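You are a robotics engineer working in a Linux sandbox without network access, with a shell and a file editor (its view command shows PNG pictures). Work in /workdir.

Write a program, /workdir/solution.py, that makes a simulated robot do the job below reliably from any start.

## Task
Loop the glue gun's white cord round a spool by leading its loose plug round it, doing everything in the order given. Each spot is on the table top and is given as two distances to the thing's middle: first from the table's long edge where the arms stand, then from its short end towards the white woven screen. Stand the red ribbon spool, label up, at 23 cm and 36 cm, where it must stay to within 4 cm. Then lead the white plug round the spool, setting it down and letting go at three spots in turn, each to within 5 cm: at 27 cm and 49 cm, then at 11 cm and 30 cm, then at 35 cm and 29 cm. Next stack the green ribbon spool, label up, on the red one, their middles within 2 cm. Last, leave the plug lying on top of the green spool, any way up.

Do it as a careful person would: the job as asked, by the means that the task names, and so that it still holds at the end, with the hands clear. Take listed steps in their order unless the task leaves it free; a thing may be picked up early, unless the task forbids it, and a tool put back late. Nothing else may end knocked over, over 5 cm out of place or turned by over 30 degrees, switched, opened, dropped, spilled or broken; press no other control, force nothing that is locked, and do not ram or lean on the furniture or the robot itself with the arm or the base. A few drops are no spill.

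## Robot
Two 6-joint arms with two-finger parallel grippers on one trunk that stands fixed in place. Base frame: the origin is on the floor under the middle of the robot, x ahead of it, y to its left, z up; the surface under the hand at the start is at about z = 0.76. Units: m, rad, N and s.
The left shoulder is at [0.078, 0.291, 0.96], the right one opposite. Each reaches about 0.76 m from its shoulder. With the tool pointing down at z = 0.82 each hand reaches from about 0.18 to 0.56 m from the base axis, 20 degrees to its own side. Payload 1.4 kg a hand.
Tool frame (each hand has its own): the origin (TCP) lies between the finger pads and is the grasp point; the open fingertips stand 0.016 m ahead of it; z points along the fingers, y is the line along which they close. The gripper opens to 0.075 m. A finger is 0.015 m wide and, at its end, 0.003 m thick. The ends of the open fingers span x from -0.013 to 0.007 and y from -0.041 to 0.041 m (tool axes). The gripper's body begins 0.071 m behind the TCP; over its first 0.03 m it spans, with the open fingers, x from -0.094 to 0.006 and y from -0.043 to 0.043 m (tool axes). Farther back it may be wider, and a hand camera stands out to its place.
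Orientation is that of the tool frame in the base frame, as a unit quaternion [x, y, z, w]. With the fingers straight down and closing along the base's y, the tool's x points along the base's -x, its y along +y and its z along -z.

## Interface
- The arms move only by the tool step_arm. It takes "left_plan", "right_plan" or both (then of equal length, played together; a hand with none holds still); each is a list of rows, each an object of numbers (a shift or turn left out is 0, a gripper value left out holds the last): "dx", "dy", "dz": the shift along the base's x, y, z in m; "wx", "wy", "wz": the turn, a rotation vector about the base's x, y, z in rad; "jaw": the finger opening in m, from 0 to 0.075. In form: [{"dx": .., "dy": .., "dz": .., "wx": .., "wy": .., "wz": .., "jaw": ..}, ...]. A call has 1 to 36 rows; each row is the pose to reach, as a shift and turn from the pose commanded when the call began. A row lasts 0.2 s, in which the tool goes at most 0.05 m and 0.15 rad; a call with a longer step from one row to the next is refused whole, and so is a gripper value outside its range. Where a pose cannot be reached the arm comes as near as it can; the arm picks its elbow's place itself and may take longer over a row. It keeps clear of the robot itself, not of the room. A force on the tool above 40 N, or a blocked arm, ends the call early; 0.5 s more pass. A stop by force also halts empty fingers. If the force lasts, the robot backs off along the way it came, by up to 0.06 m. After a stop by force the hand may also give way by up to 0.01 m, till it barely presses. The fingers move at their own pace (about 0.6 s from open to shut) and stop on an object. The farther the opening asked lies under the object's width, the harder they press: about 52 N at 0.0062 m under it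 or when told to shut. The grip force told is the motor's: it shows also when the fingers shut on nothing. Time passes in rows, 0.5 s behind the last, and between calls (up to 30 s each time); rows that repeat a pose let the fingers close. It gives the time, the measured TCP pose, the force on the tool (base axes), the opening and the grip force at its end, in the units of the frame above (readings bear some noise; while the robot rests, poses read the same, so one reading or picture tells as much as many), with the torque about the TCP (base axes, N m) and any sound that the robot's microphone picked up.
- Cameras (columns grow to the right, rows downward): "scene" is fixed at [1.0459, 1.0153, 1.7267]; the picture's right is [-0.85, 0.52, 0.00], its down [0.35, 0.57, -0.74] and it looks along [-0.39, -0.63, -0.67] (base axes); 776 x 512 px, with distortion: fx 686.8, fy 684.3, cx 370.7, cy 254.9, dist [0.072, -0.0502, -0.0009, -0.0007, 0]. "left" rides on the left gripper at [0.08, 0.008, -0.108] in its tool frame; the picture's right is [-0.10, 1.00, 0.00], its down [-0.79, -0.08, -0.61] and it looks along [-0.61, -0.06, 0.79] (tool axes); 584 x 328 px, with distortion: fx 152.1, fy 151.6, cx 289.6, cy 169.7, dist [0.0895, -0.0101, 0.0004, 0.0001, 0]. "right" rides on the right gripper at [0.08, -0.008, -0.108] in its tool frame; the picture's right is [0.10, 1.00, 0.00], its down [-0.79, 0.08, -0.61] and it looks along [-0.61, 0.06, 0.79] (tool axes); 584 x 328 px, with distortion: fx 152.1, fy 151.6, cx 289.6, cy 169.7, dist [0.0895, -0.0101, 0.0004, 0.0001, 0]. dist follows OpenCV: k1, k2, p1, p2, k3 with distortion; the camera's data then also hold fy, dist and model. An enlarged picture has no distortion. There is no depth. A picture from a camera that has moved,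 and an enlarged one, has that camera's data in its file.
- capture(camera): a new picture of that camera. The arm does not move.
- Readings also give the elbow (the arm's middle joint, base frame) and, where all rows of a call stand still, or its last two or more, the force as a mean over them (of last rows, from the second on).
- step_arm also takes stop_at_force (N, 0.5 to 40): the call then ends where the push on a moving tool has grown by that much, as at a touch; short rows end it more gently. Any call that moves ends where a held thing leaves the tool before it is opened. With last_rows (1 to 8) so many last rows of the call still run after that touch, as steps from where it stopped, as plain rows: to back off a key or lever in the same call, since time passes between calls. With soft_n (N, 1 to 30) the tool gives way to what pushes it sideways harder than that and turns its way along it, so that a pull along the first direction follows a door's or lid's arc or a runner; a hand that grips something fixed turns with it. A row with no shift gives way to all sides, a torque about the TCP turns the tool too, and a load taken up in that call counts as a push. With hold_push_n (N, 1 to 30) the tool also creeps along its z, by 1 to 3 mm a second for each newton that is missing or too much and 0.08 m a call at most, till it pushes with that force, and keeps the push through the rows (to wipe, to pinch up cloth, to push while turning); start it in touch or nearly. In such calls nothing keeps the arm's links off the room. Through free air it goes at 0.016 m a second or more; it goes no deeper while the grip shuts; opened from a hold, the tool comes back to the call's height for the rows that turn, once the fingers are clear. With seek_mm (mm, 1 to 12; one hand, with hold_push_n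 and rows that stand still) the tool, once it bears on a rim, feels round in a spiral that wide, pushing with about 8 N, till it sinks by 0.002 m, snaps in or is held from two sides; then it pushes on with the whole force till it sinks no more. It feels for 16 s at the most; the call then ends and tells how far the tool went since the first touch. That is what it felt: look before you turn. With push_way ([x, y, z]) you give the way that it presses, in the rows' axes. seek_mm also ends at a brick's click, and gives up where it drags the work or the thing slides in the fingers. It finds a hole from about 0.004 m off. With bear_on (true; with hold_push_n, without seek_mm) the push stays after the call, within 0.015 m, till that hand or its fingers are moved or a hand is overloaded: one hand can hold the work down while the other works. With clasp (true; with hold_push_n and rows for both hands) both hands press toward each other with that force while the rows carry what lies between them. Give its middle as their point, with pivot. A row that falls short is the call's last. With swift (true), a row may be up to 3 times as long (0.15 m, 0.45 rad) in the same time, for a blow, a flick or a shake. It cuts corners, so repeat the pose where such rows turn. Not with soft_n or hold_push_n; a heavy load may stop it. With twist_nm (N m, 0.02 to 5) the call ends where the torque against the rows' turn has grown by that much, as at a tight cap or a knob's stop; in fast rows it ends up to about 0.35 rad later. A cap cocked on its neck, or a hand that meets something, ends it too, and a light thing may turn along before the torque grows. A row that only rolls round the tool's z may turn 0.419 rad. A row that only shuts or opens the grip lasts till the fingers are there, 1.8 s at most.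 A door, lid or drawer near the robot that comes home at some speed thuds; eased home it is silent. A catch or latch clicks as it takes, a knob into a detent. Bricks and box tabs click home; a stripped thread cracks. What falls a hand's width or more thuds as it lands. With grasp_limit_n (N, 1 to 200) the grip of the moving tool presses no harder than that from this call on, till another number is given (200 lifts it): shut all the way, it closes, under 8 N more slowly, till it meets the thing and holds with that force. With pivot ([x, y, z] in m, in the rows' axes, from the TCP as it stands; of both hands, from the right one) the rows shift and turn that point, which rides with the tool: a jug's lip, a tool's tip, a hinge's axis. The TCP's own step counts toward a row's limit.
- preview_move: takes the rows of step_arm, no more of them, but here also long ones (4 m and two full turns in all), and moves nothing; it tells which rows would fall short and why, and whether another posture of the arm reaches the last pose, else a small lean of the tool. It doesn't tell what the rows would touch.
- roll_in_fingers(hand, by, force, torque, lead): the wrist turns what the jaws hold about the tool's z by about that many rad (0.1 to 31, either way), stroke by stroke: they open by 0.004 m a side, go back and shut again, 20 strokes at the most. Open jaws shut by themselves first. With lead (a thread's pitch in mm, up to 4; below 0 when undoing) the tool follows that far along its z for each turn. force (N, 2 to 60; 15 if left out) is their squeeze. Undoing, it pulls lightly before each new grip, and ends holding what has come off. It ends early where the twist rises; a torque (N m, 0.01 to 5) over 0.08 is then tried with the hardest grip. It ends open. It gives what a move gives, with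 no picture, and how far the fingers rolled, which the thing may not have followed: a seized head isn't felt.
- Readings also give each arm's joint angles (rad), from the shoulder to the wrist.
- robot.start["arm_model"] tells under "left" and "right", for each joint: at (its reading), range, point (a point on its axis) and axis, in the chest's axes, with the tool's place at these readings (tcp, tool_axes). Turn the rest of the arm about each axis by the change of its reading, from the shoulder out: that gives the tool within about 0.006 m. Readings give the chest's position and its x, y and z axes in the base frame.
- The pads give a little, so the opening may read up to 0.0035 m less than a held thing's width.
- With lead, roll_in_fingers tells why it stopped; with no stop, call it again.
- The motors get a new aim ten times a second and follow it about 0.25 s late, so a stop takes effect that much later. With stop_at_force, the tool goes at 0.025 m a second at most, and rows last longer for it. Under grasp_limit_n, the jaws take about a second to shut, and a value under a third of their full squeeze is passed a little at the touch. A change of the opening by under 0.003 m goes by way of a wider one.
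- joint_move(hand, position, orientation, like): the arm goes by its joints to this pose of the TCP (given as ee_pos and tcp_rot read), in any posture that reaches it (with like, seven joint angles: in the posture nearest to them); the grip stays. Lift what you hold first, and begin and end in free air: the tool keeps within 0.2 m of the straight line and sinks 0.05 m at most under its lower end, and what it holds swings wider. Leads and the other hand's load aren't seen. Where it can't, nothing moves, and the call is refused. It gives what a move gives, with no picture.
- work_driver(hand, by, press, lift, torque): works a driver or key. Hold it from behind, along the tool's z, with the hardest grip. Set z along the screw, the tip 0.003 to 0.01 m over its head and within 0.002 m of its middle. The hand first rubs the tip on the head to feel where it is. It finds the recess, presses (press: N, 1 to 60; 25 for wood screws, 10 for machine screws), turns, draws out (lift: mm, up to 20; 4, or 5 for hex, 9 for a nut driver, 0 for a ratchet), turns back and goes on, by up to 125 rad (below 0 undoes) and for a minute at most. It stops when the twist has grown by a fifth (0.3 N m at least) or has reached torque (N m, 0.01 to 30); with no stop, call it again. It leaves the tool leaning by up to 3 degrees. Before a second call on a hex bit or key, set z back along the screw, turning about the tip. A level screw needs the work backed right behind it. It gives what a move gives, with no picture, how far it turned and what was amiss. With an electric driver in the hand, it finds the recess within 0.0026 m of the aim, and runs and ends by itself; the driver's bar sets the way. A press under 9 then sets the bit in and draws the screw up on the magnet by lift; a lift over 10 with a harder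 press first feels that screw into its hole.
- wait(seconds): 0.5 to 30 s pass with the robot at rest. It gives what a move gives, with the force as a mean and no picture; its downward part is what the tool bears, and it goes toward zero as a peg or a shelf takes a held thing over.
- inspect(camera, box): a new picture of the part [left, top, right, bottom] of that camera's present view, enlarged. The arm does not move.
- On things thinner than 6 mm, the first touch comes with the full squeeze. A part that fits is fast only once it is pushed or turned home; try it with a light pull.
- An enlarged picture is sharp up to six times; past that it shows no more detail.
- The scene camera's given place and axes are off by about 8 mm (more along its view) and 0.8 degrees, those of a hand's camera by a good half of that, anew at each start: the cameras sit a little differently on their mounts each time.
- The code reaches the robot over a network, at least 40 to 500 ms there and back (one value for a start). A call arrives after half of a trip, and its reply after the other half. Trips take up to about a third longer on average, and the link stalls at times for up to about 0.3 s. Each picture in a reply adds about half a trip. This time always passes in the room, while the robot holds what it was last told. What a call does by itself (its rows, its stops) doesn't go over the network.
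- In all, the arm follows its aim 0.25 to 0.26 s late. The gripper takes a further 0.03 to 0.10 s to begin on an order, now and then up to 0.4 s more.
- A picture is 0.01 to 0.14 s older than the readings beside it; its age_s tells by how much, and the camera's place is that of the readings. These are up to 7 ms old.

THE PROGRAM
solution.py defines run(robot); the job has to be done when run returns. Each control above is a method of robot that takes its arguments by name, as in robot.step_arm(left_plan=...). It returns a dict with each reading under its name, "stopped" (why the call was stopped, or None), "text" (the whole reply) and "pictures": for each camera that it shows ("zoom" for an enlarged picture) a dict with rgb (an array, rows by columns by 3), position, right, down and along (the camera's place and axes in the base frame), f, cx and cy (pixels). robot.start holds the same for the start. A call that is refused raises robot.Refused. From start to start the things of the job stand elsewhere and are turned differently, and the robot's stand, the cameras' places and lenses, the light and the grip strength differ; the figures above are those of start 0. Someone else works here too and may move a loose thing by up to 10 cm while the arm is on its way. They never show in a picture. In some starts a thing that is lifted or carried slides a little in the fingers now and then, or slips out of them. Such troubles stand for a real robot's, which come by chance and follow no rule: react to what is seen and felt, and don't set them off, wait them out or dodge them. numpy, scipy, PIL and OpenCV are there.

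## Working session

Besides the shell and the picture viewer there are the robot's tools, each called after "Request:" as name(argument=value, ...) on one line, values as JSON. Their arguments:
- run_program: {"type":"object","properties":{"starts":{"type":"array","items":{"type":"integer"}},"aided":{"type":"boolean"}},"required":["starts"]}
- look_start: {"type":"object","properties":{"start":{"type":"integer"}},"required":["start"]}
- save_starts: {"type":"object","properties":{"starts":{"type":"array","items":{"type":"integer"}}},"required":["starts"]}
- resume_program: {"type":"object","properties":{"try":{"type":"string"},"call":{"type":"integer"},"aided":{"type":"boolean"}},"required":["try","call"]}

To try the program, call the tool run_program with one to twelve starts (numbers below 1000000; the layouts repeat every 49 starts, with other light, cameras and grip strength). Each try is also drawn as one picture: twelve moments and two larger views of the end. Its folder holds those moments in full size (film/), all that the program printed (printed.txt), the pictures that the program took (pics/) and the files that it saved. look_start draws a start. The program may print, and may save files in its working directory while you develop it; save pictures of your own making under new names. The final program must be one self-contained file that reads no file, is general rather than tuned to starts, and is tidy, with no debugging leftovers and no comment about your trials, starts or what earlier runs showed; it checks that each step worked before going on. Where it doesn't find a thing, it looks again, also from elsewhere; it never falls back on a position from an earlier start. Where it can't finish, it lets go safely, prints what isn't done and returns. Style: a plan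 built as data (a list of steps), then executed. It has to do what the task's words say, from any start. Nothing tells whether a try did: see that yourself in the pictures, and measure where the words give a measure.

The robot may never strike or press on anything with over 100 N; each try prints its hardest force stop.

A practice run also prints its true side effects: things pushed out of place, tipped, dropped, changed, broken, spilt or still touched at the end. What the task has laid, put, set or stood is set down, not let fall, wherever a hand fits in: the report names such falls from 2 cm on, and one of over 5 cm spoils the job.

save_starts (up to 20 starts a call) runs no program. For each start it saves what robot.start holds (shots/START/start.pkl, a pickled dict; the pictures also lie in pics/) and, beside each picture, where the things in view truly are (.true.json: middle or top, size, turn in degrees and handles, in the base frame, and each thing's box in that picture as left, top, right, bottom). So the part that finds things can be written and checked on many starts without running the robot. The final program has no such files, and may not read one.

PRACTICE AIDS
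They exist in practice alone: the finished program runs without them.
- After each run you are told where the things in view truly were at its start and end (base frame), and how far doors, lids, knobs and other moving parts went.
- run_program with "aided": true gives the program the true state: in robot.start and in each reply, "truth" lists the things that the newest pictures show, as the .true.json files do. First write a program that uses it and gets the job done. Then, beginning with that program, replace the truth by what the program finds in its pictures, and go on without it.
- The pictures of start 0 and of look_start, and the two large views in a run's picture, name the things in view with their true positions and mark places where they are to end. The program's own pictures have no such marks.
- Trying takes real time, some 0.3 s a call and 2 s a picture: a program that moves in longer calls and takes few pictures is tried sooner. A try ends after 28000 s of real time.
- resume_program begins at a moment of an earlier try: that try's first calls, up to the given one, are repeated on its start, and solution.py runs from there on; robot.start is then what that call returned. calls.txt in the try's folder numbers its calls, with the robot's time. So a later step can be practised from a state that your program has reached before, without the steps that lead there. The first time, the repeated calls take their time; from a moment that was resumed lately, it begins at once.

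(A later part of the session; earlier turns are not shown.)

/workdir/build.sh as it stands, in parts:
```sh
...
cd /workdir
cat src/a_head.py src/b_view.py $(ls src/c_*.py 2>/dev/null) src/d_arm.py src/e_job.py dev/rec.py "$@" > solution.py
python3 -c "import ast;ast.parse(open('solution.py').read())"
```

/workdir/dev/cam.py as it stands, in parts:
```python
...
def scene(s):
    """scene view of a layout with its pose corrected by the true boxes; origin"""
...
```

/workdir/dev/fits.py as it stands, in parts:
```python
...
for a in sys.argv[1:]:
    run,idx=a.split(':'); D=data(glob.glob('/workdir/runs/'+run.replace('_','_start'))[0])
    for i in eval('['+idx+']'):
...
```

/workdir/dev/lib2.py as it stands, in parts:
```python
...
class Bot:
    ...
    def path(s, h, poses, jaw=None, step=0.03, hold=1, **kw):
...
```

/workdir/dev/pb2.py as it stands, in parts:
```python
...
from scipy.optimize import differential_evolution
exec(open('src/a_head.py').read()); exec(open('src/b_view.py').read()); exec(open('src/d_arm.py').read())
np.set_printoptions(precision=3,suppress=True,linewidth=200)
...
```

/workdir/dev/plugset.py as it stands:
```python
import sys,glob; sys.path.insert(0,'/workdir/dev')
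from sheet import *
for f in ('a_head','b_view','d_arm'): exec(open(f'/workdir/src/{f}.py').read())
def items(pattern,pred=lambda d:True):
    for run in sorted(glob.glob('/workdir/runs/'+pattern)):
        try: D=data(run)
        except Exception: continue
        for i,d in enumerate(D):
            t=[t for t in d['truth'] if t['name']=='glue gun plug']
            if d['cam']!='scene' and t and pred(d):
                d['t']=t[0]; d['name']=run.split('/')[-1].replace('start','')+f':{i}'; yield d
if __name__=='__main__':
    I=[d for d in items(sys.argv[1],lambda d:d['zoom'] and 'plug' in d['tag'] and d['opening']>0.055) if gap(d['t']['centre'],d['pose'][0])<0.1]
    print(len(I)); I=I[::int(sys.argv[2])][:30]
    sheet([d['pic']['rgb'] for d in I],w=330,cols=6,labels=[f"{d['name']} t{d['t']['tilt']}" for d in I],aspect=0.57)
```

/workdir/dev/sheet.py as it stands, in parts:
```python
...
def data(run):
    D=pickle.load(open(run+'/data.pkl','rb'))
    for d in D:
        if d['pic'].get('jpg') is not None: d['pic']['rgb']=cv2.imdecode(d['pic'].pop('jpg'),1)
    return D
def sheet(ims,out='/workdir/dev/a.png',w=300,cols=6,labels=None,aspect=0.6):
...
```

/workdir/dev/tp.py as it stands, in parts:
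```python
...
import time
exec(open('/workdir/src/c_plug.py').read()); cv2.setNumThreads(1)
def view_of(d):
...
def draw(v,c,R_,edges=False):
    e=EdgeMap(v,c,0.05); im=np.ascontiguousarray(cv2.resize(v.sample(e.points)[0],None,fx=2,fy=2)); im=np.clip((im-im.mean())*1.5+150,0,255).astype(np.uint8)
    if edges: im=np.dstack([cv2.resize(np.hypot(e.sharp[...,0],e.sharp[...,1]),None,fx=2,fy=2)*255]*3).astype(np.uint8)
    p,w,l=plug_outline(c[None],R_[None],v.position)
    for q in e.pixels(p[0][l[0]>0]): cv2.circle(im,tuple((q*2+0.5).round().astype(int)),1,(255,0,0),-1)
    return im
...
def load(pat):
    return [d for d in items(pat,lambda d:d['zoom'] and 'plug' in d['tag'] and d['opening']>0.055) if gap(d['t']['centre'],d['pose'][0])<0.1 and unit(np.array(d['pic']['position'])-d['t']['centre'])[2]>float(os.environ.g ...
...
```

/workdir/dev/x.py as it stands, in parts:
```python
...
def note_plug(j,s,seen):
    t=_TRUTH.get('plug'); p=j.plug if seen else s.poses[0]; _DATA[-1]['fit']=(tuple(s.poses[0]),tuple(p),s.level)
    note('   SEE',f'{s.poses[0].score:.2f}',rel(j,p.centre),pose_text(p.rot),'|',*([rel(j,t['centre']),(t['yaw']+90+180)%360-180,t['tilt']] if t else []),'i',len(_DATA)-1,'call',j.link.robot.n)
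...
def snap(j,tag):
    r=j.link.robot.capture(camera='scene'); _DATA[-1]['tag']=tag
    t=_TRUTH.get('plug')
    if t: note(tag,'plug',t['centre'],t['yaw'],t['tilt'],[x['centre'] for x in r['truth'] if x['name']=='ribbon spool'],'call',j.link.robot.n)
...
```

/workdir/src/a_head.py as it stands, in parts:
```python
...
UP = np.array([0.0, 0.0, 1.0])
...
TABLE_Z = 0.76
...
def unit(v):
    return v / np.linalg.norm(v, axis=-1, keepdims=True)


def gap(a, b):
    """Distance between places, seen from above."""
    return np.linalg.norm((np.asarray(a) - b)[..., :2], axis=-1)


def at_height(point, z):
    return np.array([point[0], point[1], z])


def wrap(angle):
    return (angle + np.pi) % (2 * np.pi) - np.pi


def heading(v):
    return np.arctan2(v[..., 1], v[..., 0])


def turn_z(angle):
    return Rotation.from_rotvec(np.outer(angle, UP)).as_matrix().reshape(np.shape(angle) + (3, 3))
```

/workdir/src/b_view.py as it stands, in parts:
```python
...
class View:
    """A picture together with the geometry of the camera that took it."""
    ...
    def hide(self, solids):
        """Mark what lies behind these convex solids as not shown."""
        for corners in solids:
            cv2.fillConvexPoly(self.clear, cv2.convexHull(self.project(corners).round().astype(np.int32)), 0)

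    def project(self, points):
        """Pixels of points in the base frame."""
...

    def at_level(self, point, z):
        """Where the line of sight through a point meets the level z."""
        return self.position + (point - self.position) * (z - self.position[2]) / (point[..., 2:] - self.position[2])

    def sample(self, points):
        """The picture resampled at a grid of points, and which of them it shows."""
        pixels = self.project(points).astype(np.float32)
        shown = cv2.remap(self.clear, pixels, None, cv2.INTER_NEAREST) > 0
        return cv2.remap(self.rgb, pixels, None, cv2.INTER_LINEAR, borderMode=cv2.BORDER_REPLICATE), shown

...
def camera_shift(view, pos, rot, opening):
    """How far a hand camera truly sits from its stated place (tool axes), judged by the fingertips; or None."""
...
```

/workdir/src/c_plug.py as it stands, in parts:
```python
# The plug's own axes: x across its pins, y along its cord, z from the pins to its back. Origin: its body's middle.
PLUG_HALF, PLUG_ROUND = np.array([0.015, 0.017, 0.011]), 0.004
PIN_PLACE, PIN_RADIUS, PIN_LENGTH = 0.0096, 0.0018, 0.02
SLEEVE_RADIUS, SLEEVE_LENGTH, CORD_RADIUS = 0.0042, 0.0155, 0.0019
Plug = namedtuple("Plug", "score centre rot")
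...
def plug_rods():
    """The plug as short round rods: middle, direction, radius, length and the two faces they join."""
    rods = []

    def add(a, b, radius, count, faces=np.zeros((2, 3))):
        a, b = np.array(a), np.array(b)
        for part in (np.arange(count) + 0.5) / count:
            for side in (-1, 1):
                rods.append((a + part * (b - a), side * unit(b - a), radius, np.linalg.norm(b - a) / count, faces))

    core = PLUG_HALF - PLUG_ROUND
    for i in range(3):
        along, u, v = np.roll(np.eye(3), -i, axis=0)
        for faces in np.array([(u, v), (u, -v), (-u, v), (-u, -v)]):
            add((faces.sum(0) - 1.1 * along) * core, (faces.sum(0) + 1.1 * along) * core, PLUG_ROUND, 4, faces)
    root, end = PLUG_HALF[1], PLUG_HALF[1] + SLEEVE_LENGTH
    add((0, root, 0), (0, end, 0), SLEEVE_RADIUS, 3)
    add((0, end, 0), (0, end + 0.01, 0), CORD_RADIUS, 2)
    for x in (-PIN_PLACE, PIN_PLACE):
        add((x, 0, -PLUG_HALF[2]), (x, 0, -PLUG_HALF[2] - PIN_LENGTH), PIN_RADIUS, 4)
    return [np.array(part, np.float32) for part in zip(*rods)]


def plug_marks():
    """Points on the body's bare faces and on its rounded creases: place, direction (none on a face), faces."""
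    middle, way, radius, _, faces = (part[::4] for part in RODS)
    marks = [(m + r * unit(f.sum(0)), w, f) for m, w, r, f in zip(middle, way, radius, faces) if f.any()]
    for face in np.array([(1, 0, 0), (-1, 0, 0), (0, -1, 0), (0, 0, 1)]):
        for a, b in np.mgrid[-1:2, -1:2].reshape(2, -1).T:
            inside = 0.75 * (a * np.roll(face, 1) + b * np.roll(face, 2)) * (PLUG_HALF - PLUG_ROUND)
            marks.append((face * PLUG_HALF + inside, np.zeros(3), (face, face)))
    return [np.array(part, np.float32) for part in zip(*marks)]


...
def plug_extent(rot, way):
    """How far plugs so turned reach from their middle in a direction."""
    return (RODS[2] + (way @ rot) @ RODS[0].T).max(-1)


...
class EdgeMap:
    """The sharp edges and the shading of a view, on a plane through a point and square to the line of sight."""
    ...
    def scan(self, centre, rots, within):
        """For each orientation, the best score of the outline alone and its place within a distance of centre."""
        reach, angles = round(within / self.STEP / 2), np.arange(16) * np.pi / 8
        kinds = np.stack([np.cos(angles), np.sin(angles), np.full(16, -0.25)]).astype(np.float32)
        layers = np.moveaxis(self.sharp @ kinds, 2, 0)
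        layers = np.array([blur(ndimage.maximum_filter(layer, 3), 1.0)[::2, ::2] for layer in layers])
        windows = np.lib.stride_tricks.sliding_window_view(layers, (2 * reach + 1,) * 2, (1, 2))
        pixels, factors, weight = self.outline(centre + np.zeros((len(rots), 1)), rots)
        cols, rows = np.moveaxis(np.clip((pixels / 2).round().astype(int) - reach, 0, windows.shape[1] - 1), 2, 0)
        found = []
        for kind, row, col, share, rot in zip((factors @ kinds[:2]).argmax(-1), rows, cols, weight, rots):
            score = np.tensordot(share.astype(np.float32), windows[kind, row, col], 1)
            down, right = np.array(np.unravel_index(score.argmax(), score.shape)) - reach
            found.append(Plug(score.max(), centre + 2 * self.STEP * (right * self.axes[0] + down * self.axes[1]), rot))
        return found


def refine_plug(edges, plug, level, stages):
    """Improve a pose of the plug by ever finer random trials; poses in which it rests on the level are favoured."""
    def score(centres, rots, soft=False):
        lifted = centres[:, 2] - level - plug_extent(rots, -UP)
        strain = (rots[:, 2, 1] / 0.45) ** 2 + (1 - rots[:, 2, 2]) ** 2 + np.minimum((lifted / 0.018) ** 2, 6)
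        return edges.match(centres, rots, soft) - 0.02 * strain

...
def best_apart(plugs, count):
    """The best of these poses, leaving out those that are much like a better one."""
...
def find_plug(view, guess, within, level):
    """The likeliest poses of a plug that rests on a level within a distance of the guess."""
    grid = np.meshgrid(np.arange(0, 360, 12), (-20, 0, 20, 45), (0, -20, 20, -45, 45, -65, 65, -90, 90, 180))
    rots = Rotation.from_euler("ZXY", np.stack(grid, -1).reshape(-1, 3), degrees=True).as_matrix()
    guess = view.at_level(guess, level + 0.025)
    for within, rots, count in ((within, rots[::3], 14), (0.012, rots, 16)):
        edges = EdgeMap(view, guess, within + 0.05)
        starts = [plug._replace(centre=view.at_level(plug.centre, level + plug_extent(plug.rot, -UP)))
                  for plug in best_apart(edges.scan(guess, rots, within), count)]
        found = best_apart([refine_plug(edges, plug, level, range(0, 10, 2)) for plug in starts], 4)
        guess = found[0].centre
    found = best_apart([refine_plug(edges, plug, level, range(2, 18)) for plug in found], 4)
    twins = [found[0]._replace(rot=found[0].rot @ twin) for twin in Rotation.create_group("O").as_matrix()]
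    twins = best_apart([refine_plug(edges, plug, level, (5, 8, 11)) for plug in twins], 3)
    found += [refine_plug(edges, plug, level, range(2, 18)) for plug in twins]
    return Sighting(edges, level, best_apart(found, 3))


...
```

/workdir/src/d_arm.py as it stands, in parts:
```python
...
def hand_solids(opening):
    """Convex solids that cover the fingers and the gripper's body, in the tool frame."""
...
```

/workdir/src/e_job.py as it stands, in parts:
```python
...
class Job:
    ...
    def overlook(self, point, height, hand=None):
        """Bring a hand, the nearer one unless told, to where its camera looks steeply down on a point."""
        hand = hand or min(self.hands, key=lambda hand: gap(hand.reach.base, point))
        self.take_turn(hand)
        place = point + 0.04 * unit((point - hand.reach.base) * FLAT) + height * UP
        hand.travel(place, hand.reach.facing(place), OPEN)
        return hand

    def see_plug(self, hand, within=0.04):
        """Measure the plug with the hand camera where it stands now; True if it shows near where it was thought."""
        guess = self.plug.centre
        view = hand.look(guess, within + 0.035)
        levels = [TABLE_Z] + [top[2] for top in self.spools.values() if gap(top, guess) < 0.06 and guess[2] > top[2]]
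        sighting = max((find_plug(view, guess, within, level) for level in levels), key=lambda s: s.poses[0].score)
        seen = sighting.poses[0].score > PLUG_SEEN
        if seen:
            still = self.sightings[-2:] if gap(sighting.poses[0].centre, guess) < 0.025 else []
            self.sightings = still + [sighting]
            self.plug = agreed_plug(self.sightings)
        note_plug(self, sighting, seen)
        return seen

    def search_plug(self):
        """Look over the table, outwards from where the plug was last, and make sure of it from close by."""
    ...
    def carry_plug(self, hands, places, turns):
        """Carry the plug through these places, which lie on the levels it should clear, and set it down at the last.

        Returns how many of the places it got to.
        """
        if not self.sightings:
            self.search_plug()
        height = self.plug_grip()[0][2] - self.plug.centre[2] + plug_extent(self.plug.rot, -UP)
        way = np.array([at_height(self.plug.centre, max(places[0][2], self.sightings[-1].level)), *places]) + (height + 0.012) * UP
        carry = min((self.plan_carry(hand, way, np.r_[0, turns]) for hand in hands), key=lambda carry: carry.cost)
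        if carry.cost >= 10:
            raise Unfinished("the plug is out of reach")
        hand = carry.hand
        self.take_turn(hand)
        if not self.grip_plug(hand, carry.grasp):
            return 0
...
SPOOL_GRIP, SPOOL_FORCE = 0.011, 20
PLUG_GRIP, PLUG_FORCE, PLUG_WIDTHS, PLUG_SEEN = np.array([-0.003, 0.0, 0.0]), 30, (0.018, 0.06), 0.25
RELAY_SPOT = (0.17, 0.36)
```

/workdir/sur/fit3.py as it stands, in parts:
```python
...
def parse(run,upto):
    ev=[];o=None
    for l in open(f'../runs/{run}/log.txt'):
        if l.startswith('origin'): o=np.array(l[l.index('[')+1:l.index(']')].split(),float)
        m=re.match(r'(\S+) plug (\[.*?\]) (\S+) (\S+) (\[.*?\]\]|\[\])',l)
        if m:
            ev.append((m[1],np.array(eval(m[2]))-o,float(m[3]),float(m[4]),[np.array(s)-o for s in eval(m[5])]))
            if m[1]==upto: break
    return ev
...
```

View /workdir/dev/a.png

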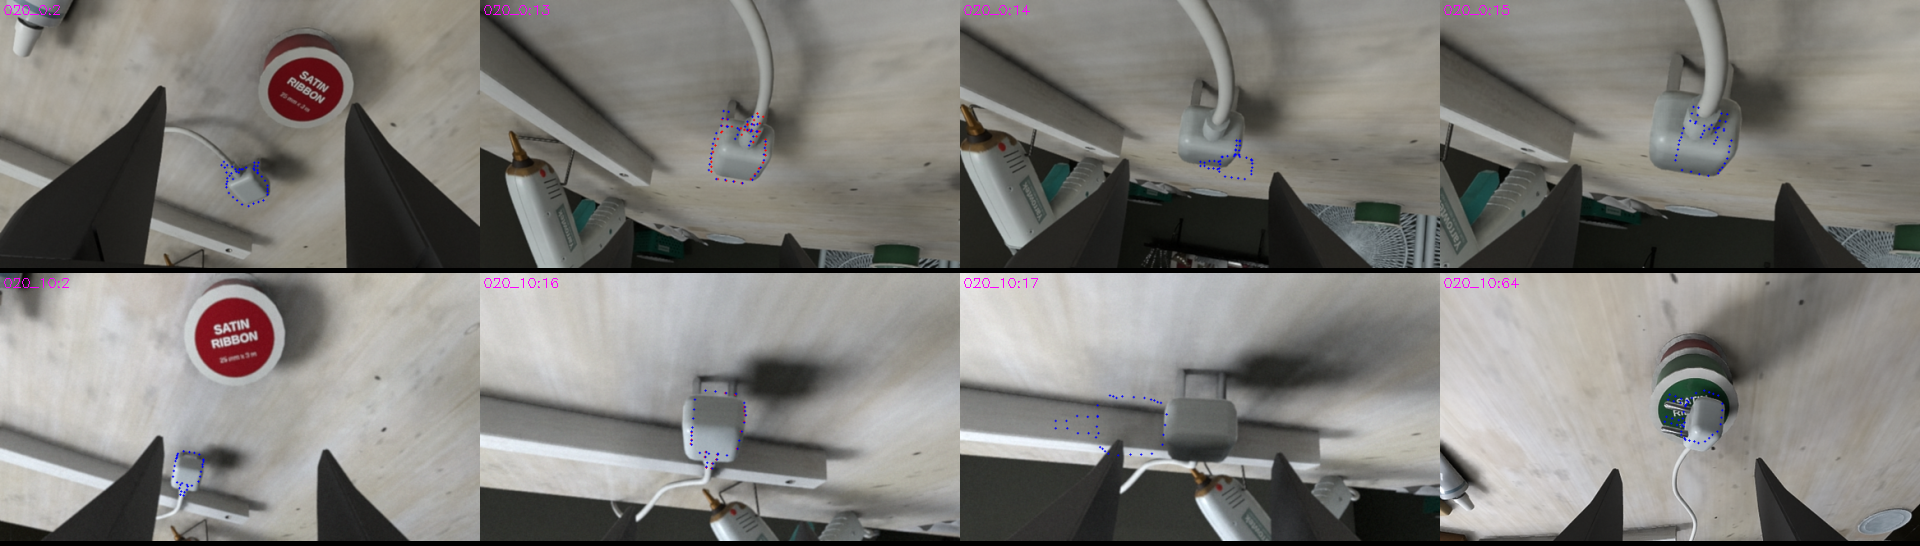

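```bash
cd /workdir && python3 - <<'EOF'
s=open('src/b_view.py').read()
i=s.index("    def at_level("); j=s.index("    def sample(")
s=s[:i]+'''    def nearest(self, point, guess, doubt):
        """The place on the line of sight through a point that best suits a guess, given its doubt along each axis."""
        sight = point - self.position
        return self.position + sight * ((guess - self.position) @ (sight / doubt ** 2)) / (sight @ (sight / doubt ** 2))

'''+s[j:]
open('src/b_view.py','w').write(s)
s=open('src/c_plug.py').read()
i=s.index("    guess = view.at_level(guess, level + 0.025)"); j=s.index("    found = best_apart([refine_plug(edges, plug, level, range(2, 18)) for plug in found], 4)")
s=s[:i]+'''    doubt, centre = np.array([within / 2, within / 2, 0.008]), guess
    for within, rots, sizes in ((within, rots[::3], [1.0]), (0.012, rots, [0.9, 1.0, 1.1])):
        centre = view.nearest(centre, at_height(guess, level + 0.026), doubt)
        edges = EdgeMap(view, centre, within + 0.055)
        starts = [plug for size in sizes for plug in edges.scan(edges.eye + (centre - edges.eye) / size, rots, within)]
        if len(sizes) == 1:
            starts = [plug._replace(centre=view.nearest(plug.centre, at_height(guess, level + 0.026), doubt)) for plug in starts]
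        found = best_apart([refine_plug(edges, plug, level, range(0, 10, 2)) for plug in best_apart(starts, 16)], 4)
        centre = found[0].centre
'''+s[j:]
s=s.replace("np.minimum((lifted / 0.018) ** 2, 6)","np.minimum((lifted / 0.01) ** 2, 8)")
s=s.replace("found.append(Plug(score.max(), centre + 2 * self.STEP * (right * self.axes[0] + down * self.axes[1]), rot))","found.append(Plug(score.max(), centre + step * (right * self.axes[0] + down * self.axes[1]), rot))")
s=s.replace("""        found = []
        for kind, row""","""        found, step = [], 2 * np.linalg.norm(centre - self.eye) / self.focal
        for kind, row""")
open('src/c_plug.py','w').write(s)
s=open('dev/x.py').read()
s=s.replace("_DATA[-1]['fit']=(tuple(s.poses[0]),tuple(p),s.level)","_DATA[-1]['fit']=(tuple(s.poses[0]),tuple(p),s.level); _DATA[-1]['shift']=s.edges.eye-_DATA[-1]['pic']['position']")
open('dev/x.py','w').write(s)
EOF
cat > dev/tp3.py <<'EOF'
"""benchmark on recorded see_plug pictures: error against truth after removing nothing; prints spread"""
from tp import *
from multiprocessing import Pool
def load2(pats):
    out=[]
    for pat in pats.split(','):
        L=[d for d in items(pat,lambda d:d['zoom'] and 'plug' in d['tag'] and d['opening']>0.055)]
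        sh={}
        for d in L:
            if 'shift' not in d:
                s=camera_shift(View(d['pic']),*d['pose'],d['opening'])
                if s is not None: sh.setdefault((d['name'].split(':')[0],d['cam']),[]).append(s)
        for d in L:
            if 'shift' not in d: d['shift']=d['pose'][1]@np.median(sh.get((d['name'].split(':')[0],d['cam']),[np.zeros(3)]),0)
            v=View(d['pic']); px=v.project(np.array(d['t']['centre']))
            if (px>60).all() and (px<v.size-60).all() and gap(d['t']['centre'],d['pose'][0])<0.15: out.append(d)
    return out
def view_of(d):
    v=View(d['pic'],d['shift']); pos,rot=d['pose']; v.hide(pos+hand_solids(d['opening'])@rot.T); return v
I=load2(sys.argv[1])[::int(sys.argv[2])]
def new(i):
    d=I[i]; v=view_of(d); C=np.array(d['t']['centre']); lev=TABLE_Z+(0 if C[2]<0.80 else 0.068 if C[2]>0.83 else 0.034)
    t0=time.time(); p=find_plug(v,C+[0.012,-0.01,0.005],0.04,lev).poses[0]; t=d['t']
    z=p.centre[2]-plug_extent(p.rot,-UP)-lev
    ty=np.radians(t['yaw']); yaw=np.degrees(min(wrap(heading(p.rot[:,1])-ty-np.pi/2),wrap(heading(p.rot[:,0])-ty),wrap(heading(p.rot[:,1])-ty) if t['tilt']>60 else 9,wrap(heading(p.rot[:,1])-ty+np.pi) if t['tilt']>60 else 9,key=abs))
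    return (i,p.score,gap(p.centre,C)*1000,z*1000,yaw,np.degrees(np.arccos(p.rot[2,2]))-t['tilt'],time.time()-t0,unit(v.position-C)[2]),tuple(p)
if __name__=='__main__':
    with Pool(2) as P: N=P.map(new,range(len(I)))
    E=np.array([n[0] for n in N]); bad=(E[:,2]>35)|(abs(E[:,4])>25)|(abs(E[:,5])>25)
    print(len(E),'bad',bad.sum(),'pos',(E[:,2]>35).sum(),'yaw',(abs(E[:,4])>25).sum(),'z pct',np.percentile(E[~bad,3],[5,25,50,75,95]).round(),'time',E[:,6].mean().round(2),'score good',np.percentile(E[~bad,1],[0,5,50]).round(2),'bad',np.sort(E[bad,1]).round(2))
    k=[int(i) for i in E[bad,0]][:24]
    sheet([draw(view_of(I[i]),*N[i][1][1:]) for i in k],w=200,cols=8,aspect=1,labels=[I[i]['name']+' %.2f %.0f %.0f'%tuple(E[i,[1,4,5]]) for i in k])
EOF
cd dev; timeout 570 python3 tp3.py '020*,01[678]*' 1
```

```text
184 bad 44 pos 23 yaw 23 z pct [-23. -13. -10.  -5.   9.] time 2.99 score good [0.17 0.29 0.45] bad [0.14 0.16 0.18 0.19 0.21 0.22 0.23 0.24 0.24 0.26 0.26 0.26 0.27 0.28
 0.28 0.28 0.28 0.29 0.29 0.29 0.3  0.3  0.31 0.31 0.32 0.33 0.33 0.33
 0.33 0.33 0.34 0.35 0.35 0.36 0.37 0.4  0.4  0.43 0.43 0.44 0.45 0.48
 0.52 0.65]
```

View /workdir/dev/a.png

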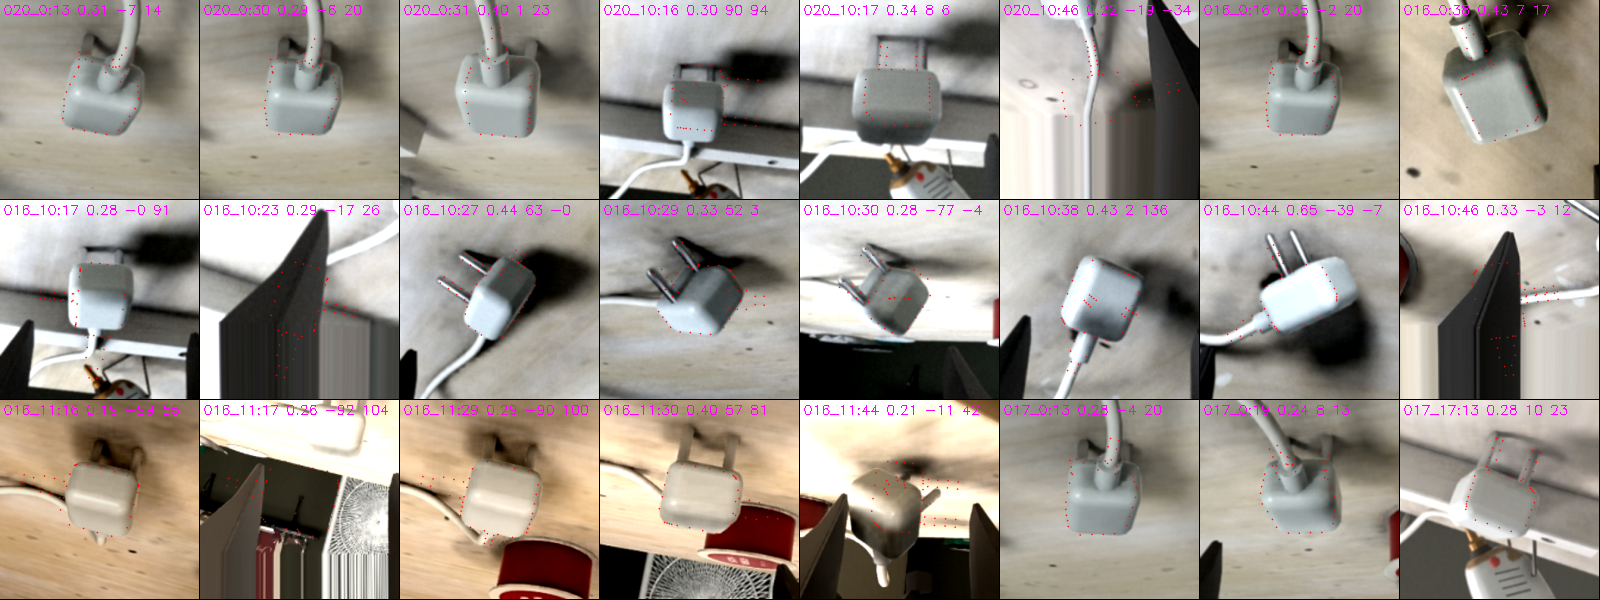

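```bash
cd /workdir/dev && cat > tp4.py <<'EOF'
import sys; sys.argv=['', '020*,016*','1']
from tp3 import *
ims=[]
for n in '020_0:31 020_10:16 020_10:17 016_0:16 016_10:17 016_11:29'.split():
    d=[d for d in I if d['name']==n][0]; v=view_of(d); C=np.array(d['t']['centre'])+[0,0,0.009]
    p=find_plug(v,C,0.04,TABLE_Z).poses[0]; c=v.position+unit(p.centre-v.position)*np.linalg.norm(C-v.position)
    e=EdgeMap(v,c,0.04); im=v.sample(e.points)[0]; ims+=[np.clip((im-im.mean())*2.5+140,0,255),np.hypot(e.sharp[...,0],e.sharp[...,1])*255]
ims=[cv2.resize(i,None,fx=2,fy=2,interpolation=cv2.INTER_CUBIC) for i in ims]
sheet(ims,w=266,cols=6,aspect=1)
EOF
python3 tp4.py
```

```text
(no output)
```

View /workdir/dev/a.png

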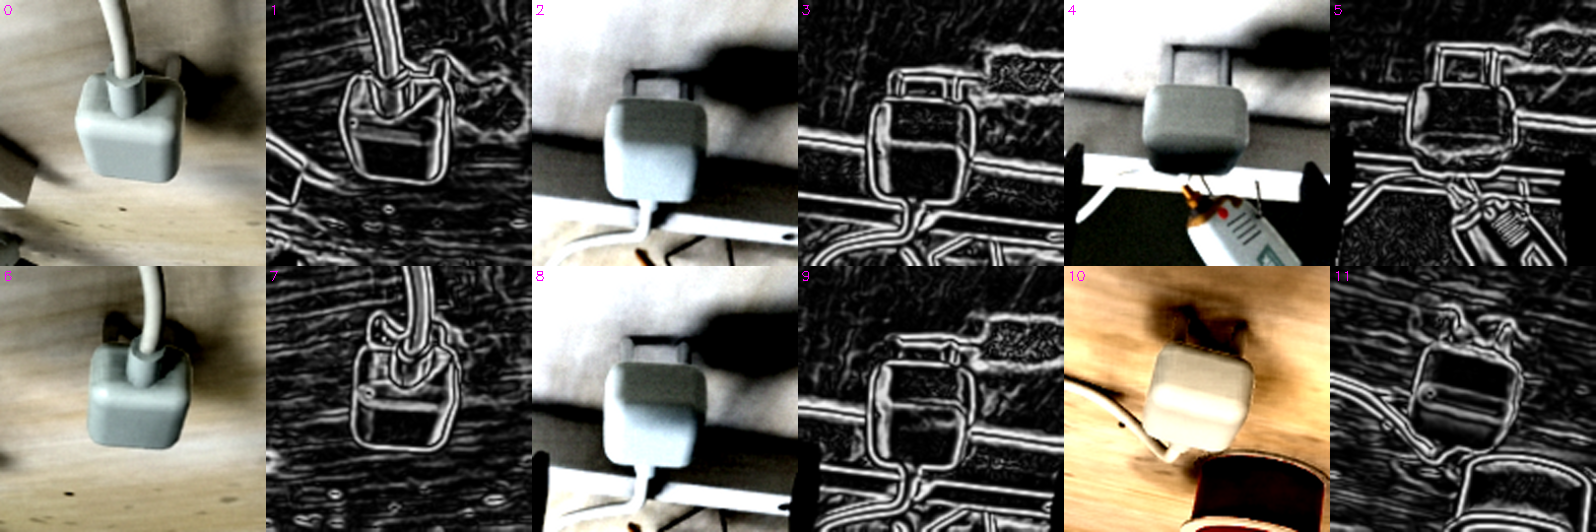

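```bash
cd /workdir/dev && cat > tp5.py <<'EOF'
import sys; sys.argv=['', '020*,016*','1']
from tp3 import *
def heavy(n):
    d=[d for d in I if d['name']==n][0]; v=view_of(d); C=np.array(d['t']['centre'])+[0,0,0.009]
    s=find_plug(v,C,0.04,TABLE_Z); p=s.poses[0]; e=s.edges; rng=np.random.default_rng(0); best=[]
    for k in range(40):
        R0=Rotation.from_rotvec(rng.normal(0,0.08,3)).as_matrix()@turn_z(np.radians(d['t']['yaw']))
        c=v.position+unit(p.centre-v.position)*np.linalg.norm(C-v.position)*rng.uniform(0.92,1.15)
        q=e.scan(c,R0[None],0.008)[0]; best.append(refine_plug(e,q,TABLE_Z,range(8,30)))
    b=max(best,key=lambda p:p.score); D=lambda p:np.linalg.norm(p.centre-v.position)/np.linalg.norm(C-v.position)
    return [draw(v,*p[1:]),draw(v,*b[1:])],[f'{p.score:.2f} d{D(p):.2f}',f'{b.score:.2f} d{D(b):.2f} z{(b.centre[2]-C[2])*1000:.0f}']
with Pool(2) as P: r=P.map(heavy,'020_0:31 020_10:16 020_10:17 016_0:16 016_10:17 016_11:29'.split())
sheet(sum([x[0] for x in r],[]),w=266,cols=6,aspect=1,labels=sum([x[1] for x in r],[]))
EOF
python3 tp5.py; python3 -c "
import json,glob
print([t for t in json.load(open(glob.glob('/workdir/shots/0/pics/*scene.true.json')[0])) if 'plug' in str(t)])" | cut -c1-600
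```

```text
[]
```

View /workdir/dev/a.png

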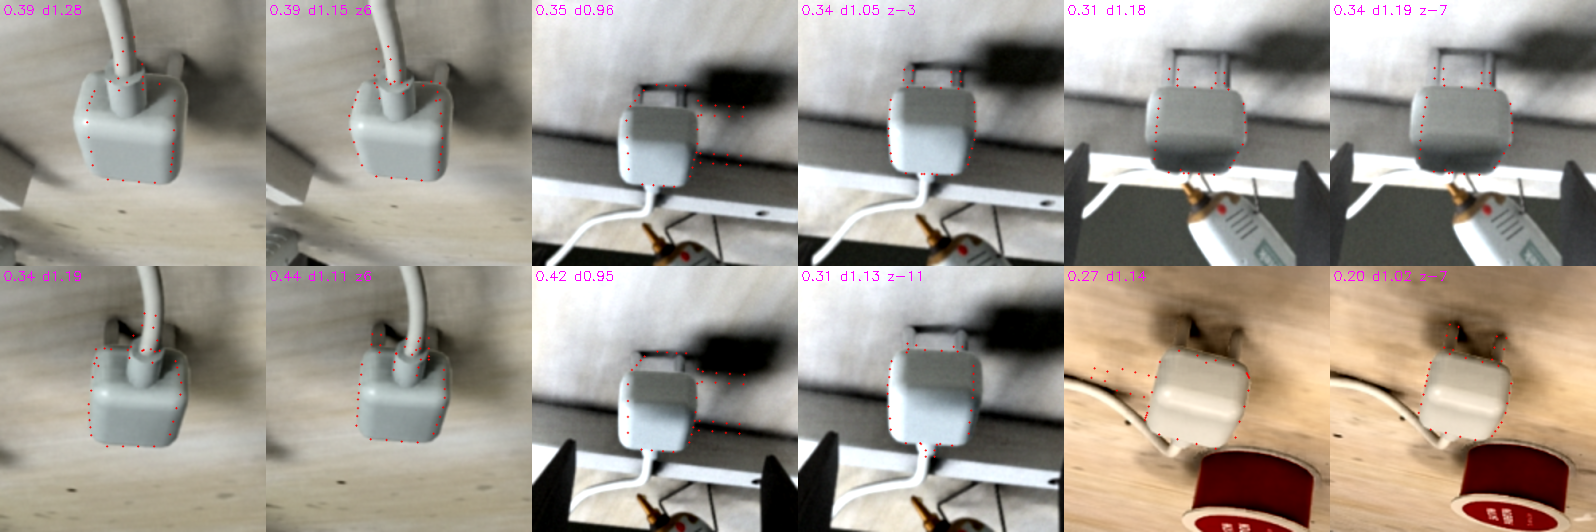

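```bash
cd /workdir/dev && python3 -c "
import json,glob
for s in (0,10):
  T=json.load(open(glob.glob(f'/workdir/shots/{s}/pics/*scene.true.json')[0])); T=T if isinstance(T,list) else [x for v in T.values() if isinstance(v,list) for x in v]
  print([t for t in T if 'plug' in str(t)])" | cut -c1-400
cat > cal2.py <<'EOF'
import sys; sys.argv=['', '020*,01[678]*','1']
from tp3 import *
import tp
def setq(q):
    hy,hz,rd,px,py,pl,pr,sr,sl,sz,cr=q/1000; H=np.array([0.015,hy,hz]); rods=[]
    def add(a,b,radius,count,faces=np.zeros((2,3))):
        a,b=np.array(a),np.array(b)
        for part in (np.arange(count)+0.5)/count:
            for side in(-1,1): rods.append((a+part*(b-a),side*unit(b-a),radius,np.linalg.norm(b-a)/count,faces))
    core=H-rd
    for i in range(3):
        along,u,v=np.roll(np.eye(3),-i,axis=0)
        for faces in np.array([(u,v),(u,-v),(-u,v),(-u,-v)]): add((faces.sum(0)-1.1*along)*core,(faces.sum(0)+1.1*along)*core,rd,4,faces)
    add((0,hy,sz),(0,hy+sl,sz),sr,3); add((0,hy+sl,sz),(0,hy+sl+0.01,sz),cr,2)
    for x in(-px,px): add((x,py,-hz),(x,py,-hz-pl),pr,4)
    tp.PLUG_HALF=H; tp.PLUG_ROUND=rd; tp.RODS=[np.array(p,np.float32) for p in zip(*rods)]; tp.MARKS=tp.plug_marks()
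J=[d for d in I if d['t']['tilt']<6 and d['t']['centre'][2]<0.79]; J=J[::len(J)//24]
S=[]
for d in J:
    v=view_of(d); C=np.array(d['t']['centre'])+[0,0,0.009]; p=find_plug(v,C,0.04,TABLE_Z).poses[0]
    if gap(p.centre,C)<0.05: S.append((d,v,C,v.position+unit(p.centre-v.position)*np.linalg.norm(C-v.position)))
EM=[EdgeMap(v,c,0.07) for d,v,C,c in S]
def ev(q):
    setq(np.array(q,float)); out=[]
    for (d,v,C,c),e in zip(S,EM):
        best=[]
        for k in (0.94,0.98,1.02,1.06,1.1,1.14):
            s=e.scan(v.position+(c-v.position)*k,Rotation.from_rotvec(0.07*np.r_[np.zeros((1,3)),np.eye(3),-np.eye(3)]).as_matrix()@turn_z(np.radians(d['t']['yaw'])),0.008)
            best.append(refine_plug(e,max(s,key=lambda p:p.score),TABLE_Z,range(12,30,2)))
        b=max(best,key=lambda p:p.score); out.append((b.score,np.linalg.norm(b.centre-v.position)/np.linalg.norm(C-v.position)))
    out=np.array(out); return q,out[:,0].mean().round(3),np.percentile(out[:,1],[10,50,90]).round(2)
Q=[[hy,hz,rd,9.6,0,pl,1.8,4.2,15.5,0,1.9] for hy,hz,rd,pl in [(17,11,4,20),(17,10,4,20),(17,9,4,20),(16,10,4,20),(16,11,4,20),(15,10,4,19),(17,11,5,20),(17,11,6,20),(17,10,5,20),(16,10,5,19)]]
with Pool(2) as P:
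    for r in P.map(ev,Q): print(r[0][:3],*r[1:])
print(len(S))
EOF
timeout 570 python3 cal2.py
```

```text
[{'name': 'glue gun plug', 'centre': [0.61, -0.019, 0.78], 'size': [0.03, 0.034, 0.041], 'yaw': 156.0, 'tilt': 1, 'foot_top_z': [0.76, 0.801], 'box': [280, 224, 295, 247]}]
[{'name': 'glue gun plug', 'centre': [0.614, -0.102, 0.78], 'size': [0.03, 0.034, 0.041], 'yaw': -78.0, 'tilt': 0, 'foot_top_z': [0.76, 0.801], 'box': [337, 257, 352, 274]}]
[17, 11, 4] 0.393 [1.04 1.06 1.12]
[17, 10, 4] 0.384 [1.   1.05 1.09]
[17, 9, 4] 0.364 [1.   1.04 1.08]
[16, 10, 4] 0.38 [1.   1.03 1.08]
[16, 11, 4] 0.387 [1.01 1.05 1.11]
[15, 10, 4] 0.365 [0.96 1.02 1.06]
[17, 11, 5] 0.411 [1.02 1.05 1.1 ]
[17, 11, 6] 0.418 [1.01 1.04 1.1 ]
[17, 10, 5] 0.401 [1.01 1.03 1.07]
[16, 10, 5] 0.391 [0.99 1.01 1.07]
26
```

```bash
cd /workdir/dev && sed -i 's/^Q=.*/Q=[[hy,hz,rd,px,py,pl,pr,4.2,15.5,0,1.9] for hy,hz,rd,px,py,pl,pr in [(17,11,5.5,9.6,0,19,1.8),(17,11,7,9.6,0,19,1.8),(17,11,6,9.6,0,19,1.8),(17,11,6,9.6,0,19,2.1),(17,11,6,10.2,0,19,2),(17,11,6,9.6,-2,19,2),(17,11,6,9.6,2,19,2),(17,10.5,6,9.6,0,20,2),(17,11,6,9.6,-4,19,2),(17,11,6,9.6,0,21,2)]]/; s/print(r\[0\]\[:3\]/print(r[0][:7]/' cal2.py && timeout 570 python3 cal2.py
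```

```text
[17, 11, 5.5, 9.6, 0, 19, 1.8] 0.415 [1.02 1.04 1.1 ]
[17, 11, 7, 9.6, 0, 19, 1.8] 0.417 [1.   1.02 1.08]
[17, 11, 6, 9.6, 0, 19, 1.8] 0.416 [1.01 1.03 1.09]
[17, 11, 6, 9.6, 0, 19, 2.1] 0.421 [1.   1.03 1.08]
[17, 11, 6, 10.2, 0, 19, 2] 0.412 [1.01 1.04 1.09]
[17, 11, 6, 9.6, -2, 19, 2] 0.416 [1.   1.03 1.08]
[17, 11, 6, 9.6, 2, 19, 2] 0.415 [1.01 1.04 1.09]
[17, 10.5, 6, 9.6, 0, 20, 2] 0.416 [1.   1.03 1.07]
[17, 11, 6, 9.6, -4, 19, 2] 0.395 [1.   1.04 1.09]
[17, 11, 6, 9.6, 0, 21, 2] 0.419 [1.01 1.04 1.1 ]
26
```

```bash
cd /workdir && sed -i 's/np.array(\[0.015, 0.017, 0.011\]), 0.004/np.array([0.015, 0.017, 0.011]), 0.006/; s/= 0.0096, 0.0018, 0.02$/= 0.0095, 0.002, 0.019/; s/1\.1 \* along/1.2 * along/g; s/inside = 0.75 \*/inside = 0.8 */' src/c_plug.py && cd dev && sed -i "s#^exec(open('/workdir/src/c_plug.py').read()); #_s=open('/workdir/src/c_plug.py').read()\nfor _r in os.environ.get('SUB','').split(';'):\n    if _r: _a,_b=_r.split('=>'); assert _a in _s,_a; _s=_s.replace(_a,_b)\nexec(_s); #" tp.py && sed -i "s/'bad',np.sort(E\[bad,1\]).round(2))/'bad>0.35',(E[bad,1]>0.35).sum())/" tp3.py && (
for S in '' '0.8 * ndimage.maximum_filter(aa + bb, 3)=>0.8 * ndimage.maximum_filter(aa + bb, 5)' 'max(2.5 * np.sqrt=>max(3.5 * np.sqrt' 'face = 0.04=>face = 0.02' 'crease = 0.06=>crease = 0.03'; do echo "$S"; SUB="$S" python3 tp3.py '020*,01[678]*' 3; done )
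```

```text
62 bad 5 pos 2 yaw 3 z pct [-12.  -8.  -4.  -0.  11.] time 2.35 score good [0.21 0.29 0.45] bad>0.35 1
0.8 * ndimage.maximum_filter(aa + bb, 3)=>0.8 * ndimage.maximum_filter(aa + bb, 5)
62 bad 4 pos 3 yaw 2 z pct [-12.  -8.  -5.  -1.  10.] time 2.49 score good [0.15 0.2  0.36] bad>0.35 1
max(2.5 * np.sqrt=>max(3.5 * np.sqrt
62 bad 4 pos 2 yaw 3 z pct [-12.  -8.  -4.  -2.   9.] time 2.72 score good [0.15 0.24 0.42] bad>0.35 1
face = 0.04=>face = 0.02
62 bad 7 pos 2 yaw 5 z pct [-12.  -7.  -4.  -2.   9.] time 2.77 score good [0.26 0.29 0.45] bad>0.35 2
crease = 0.06=>crease = 0.03
62 bad 7 pos 3 yaw 5 z pct [-15.  -8.  -4.  -1.  11.] time 2.62 score good [0.18 0.28 0.43] bad>0.35 2
```

```bash
cd /workdir && python3 - <<'EOF'
s=open('src/e_job.py').read()
s=s.replace("""        seen = sighting.poses[0].score > PLUG_SEEN
        if seen:
            still = self.sightings[-2:] if gap(sighting.poses[0].centre, guess) < 0.025 else []
""","""        still = self.sightings[-2:] if gap(sighting.poses[0].centre, guess) < 0.03 else []
        seen = sighting.poses[0].score > (0.15 if still else 0.27)
        if seen:
""")
s=s.replace("PLUG_GRIP, PLUG_FORCE, PLUG_WIDTHS, PLUG_SEEN = np.array([-0.003, 0.0, 0.0]), 30, (0.018, 0.06), 0.25","PLUG_GRIP, PLUG_FORCE, PLUG_WIDTHS = np.array([-0.003, 0.0, 0.0]), 30, (0.018, 0.06)")
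s=s.replace("""            if not self.sightings:
                self.search_plug()
            if done <""","""            if not self.sightings or not self.see_plug(self.overlook(self.plug.centre, 0.08)):
                self.search_plug()
            if done <""")
open('src/e_job.py','w').write(s)
EOF
cat > dev/stages.py <<'EOF'
import sys; sys.path.insert(0,'/workdir/dev')
from sheet import *
import glob
for f in ('a_head','b_view'): exec(open(f'/workdir/src/{f}.py').read())
ims=[];L=[]; tags=sys.argv[1].split(',')
for r in sum([sorted(glob.glob('/workdir/runs/'+a.replace('_','_start'))) for a in sys.argv[2:]],[]):
  D=data(r); l=open(r+'/log.txt').readline(); o=np.array(l[l.index('[')+1:l.index(']')].split(),float)
  for t in tags:
    d=[d for d in D if d['cam']=='scene' and d['tag']==t]
    if not d: ims.append(np.zeros((10,10,3))); L.append(''); continue
    d=d[-1]; v=View(d['pic']); im=v.rgb
    if not d['zoom']:
        c=v.project(o+[0.08,-0.08,0.02]).astype(int); im=np.pad(v.rgb,((200,200),(200,200),(0,0)))[c[1]+200-100:c[1]+200+100,c[0]+200-150:c[0]+200+150]
    ims.append(im); L.append(r.split('/')[-1].replace('start','')+' '+t)
n=len(tags) if len(tags)>2 else 6 if len(ims)>8 else 4
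n=n if n<7 else (n+1)//2
sheet(ims,w=min(400,1900//n),cols=n,labels=L,aspect=0.66)
EOF
python3 - <<'EOF'
s=open('/workdir/dev/x.py').read()
s=s.replace("r=j.link.robot.capture(camera='scene'); _DATA[-1]['tag']=tag","""c=j.scene.project(j.o+[0.07,-0.05,0.03]).astype(int); w,h=(135,89) if '.' not in tag else (180,119)
    c=np.clip(c,[w,h],[776-w,512-h]); r=j.link.robot.inspect(camera='scene',box=[int(c[0]-w),int(c[1]-h),int(c[0]+w),int(c[1]+h)]); _DATA[-1]['tag']=tag""")
open('/workdir/dev/x.py','w').write(s)
EOF
python3 dev/stages.py s1,s2.2,s2.3,s2.4,s2.5,s2.6,s2,s3.2,s3,stacked,end.1,end 020_10
```

```text
(no output)
```

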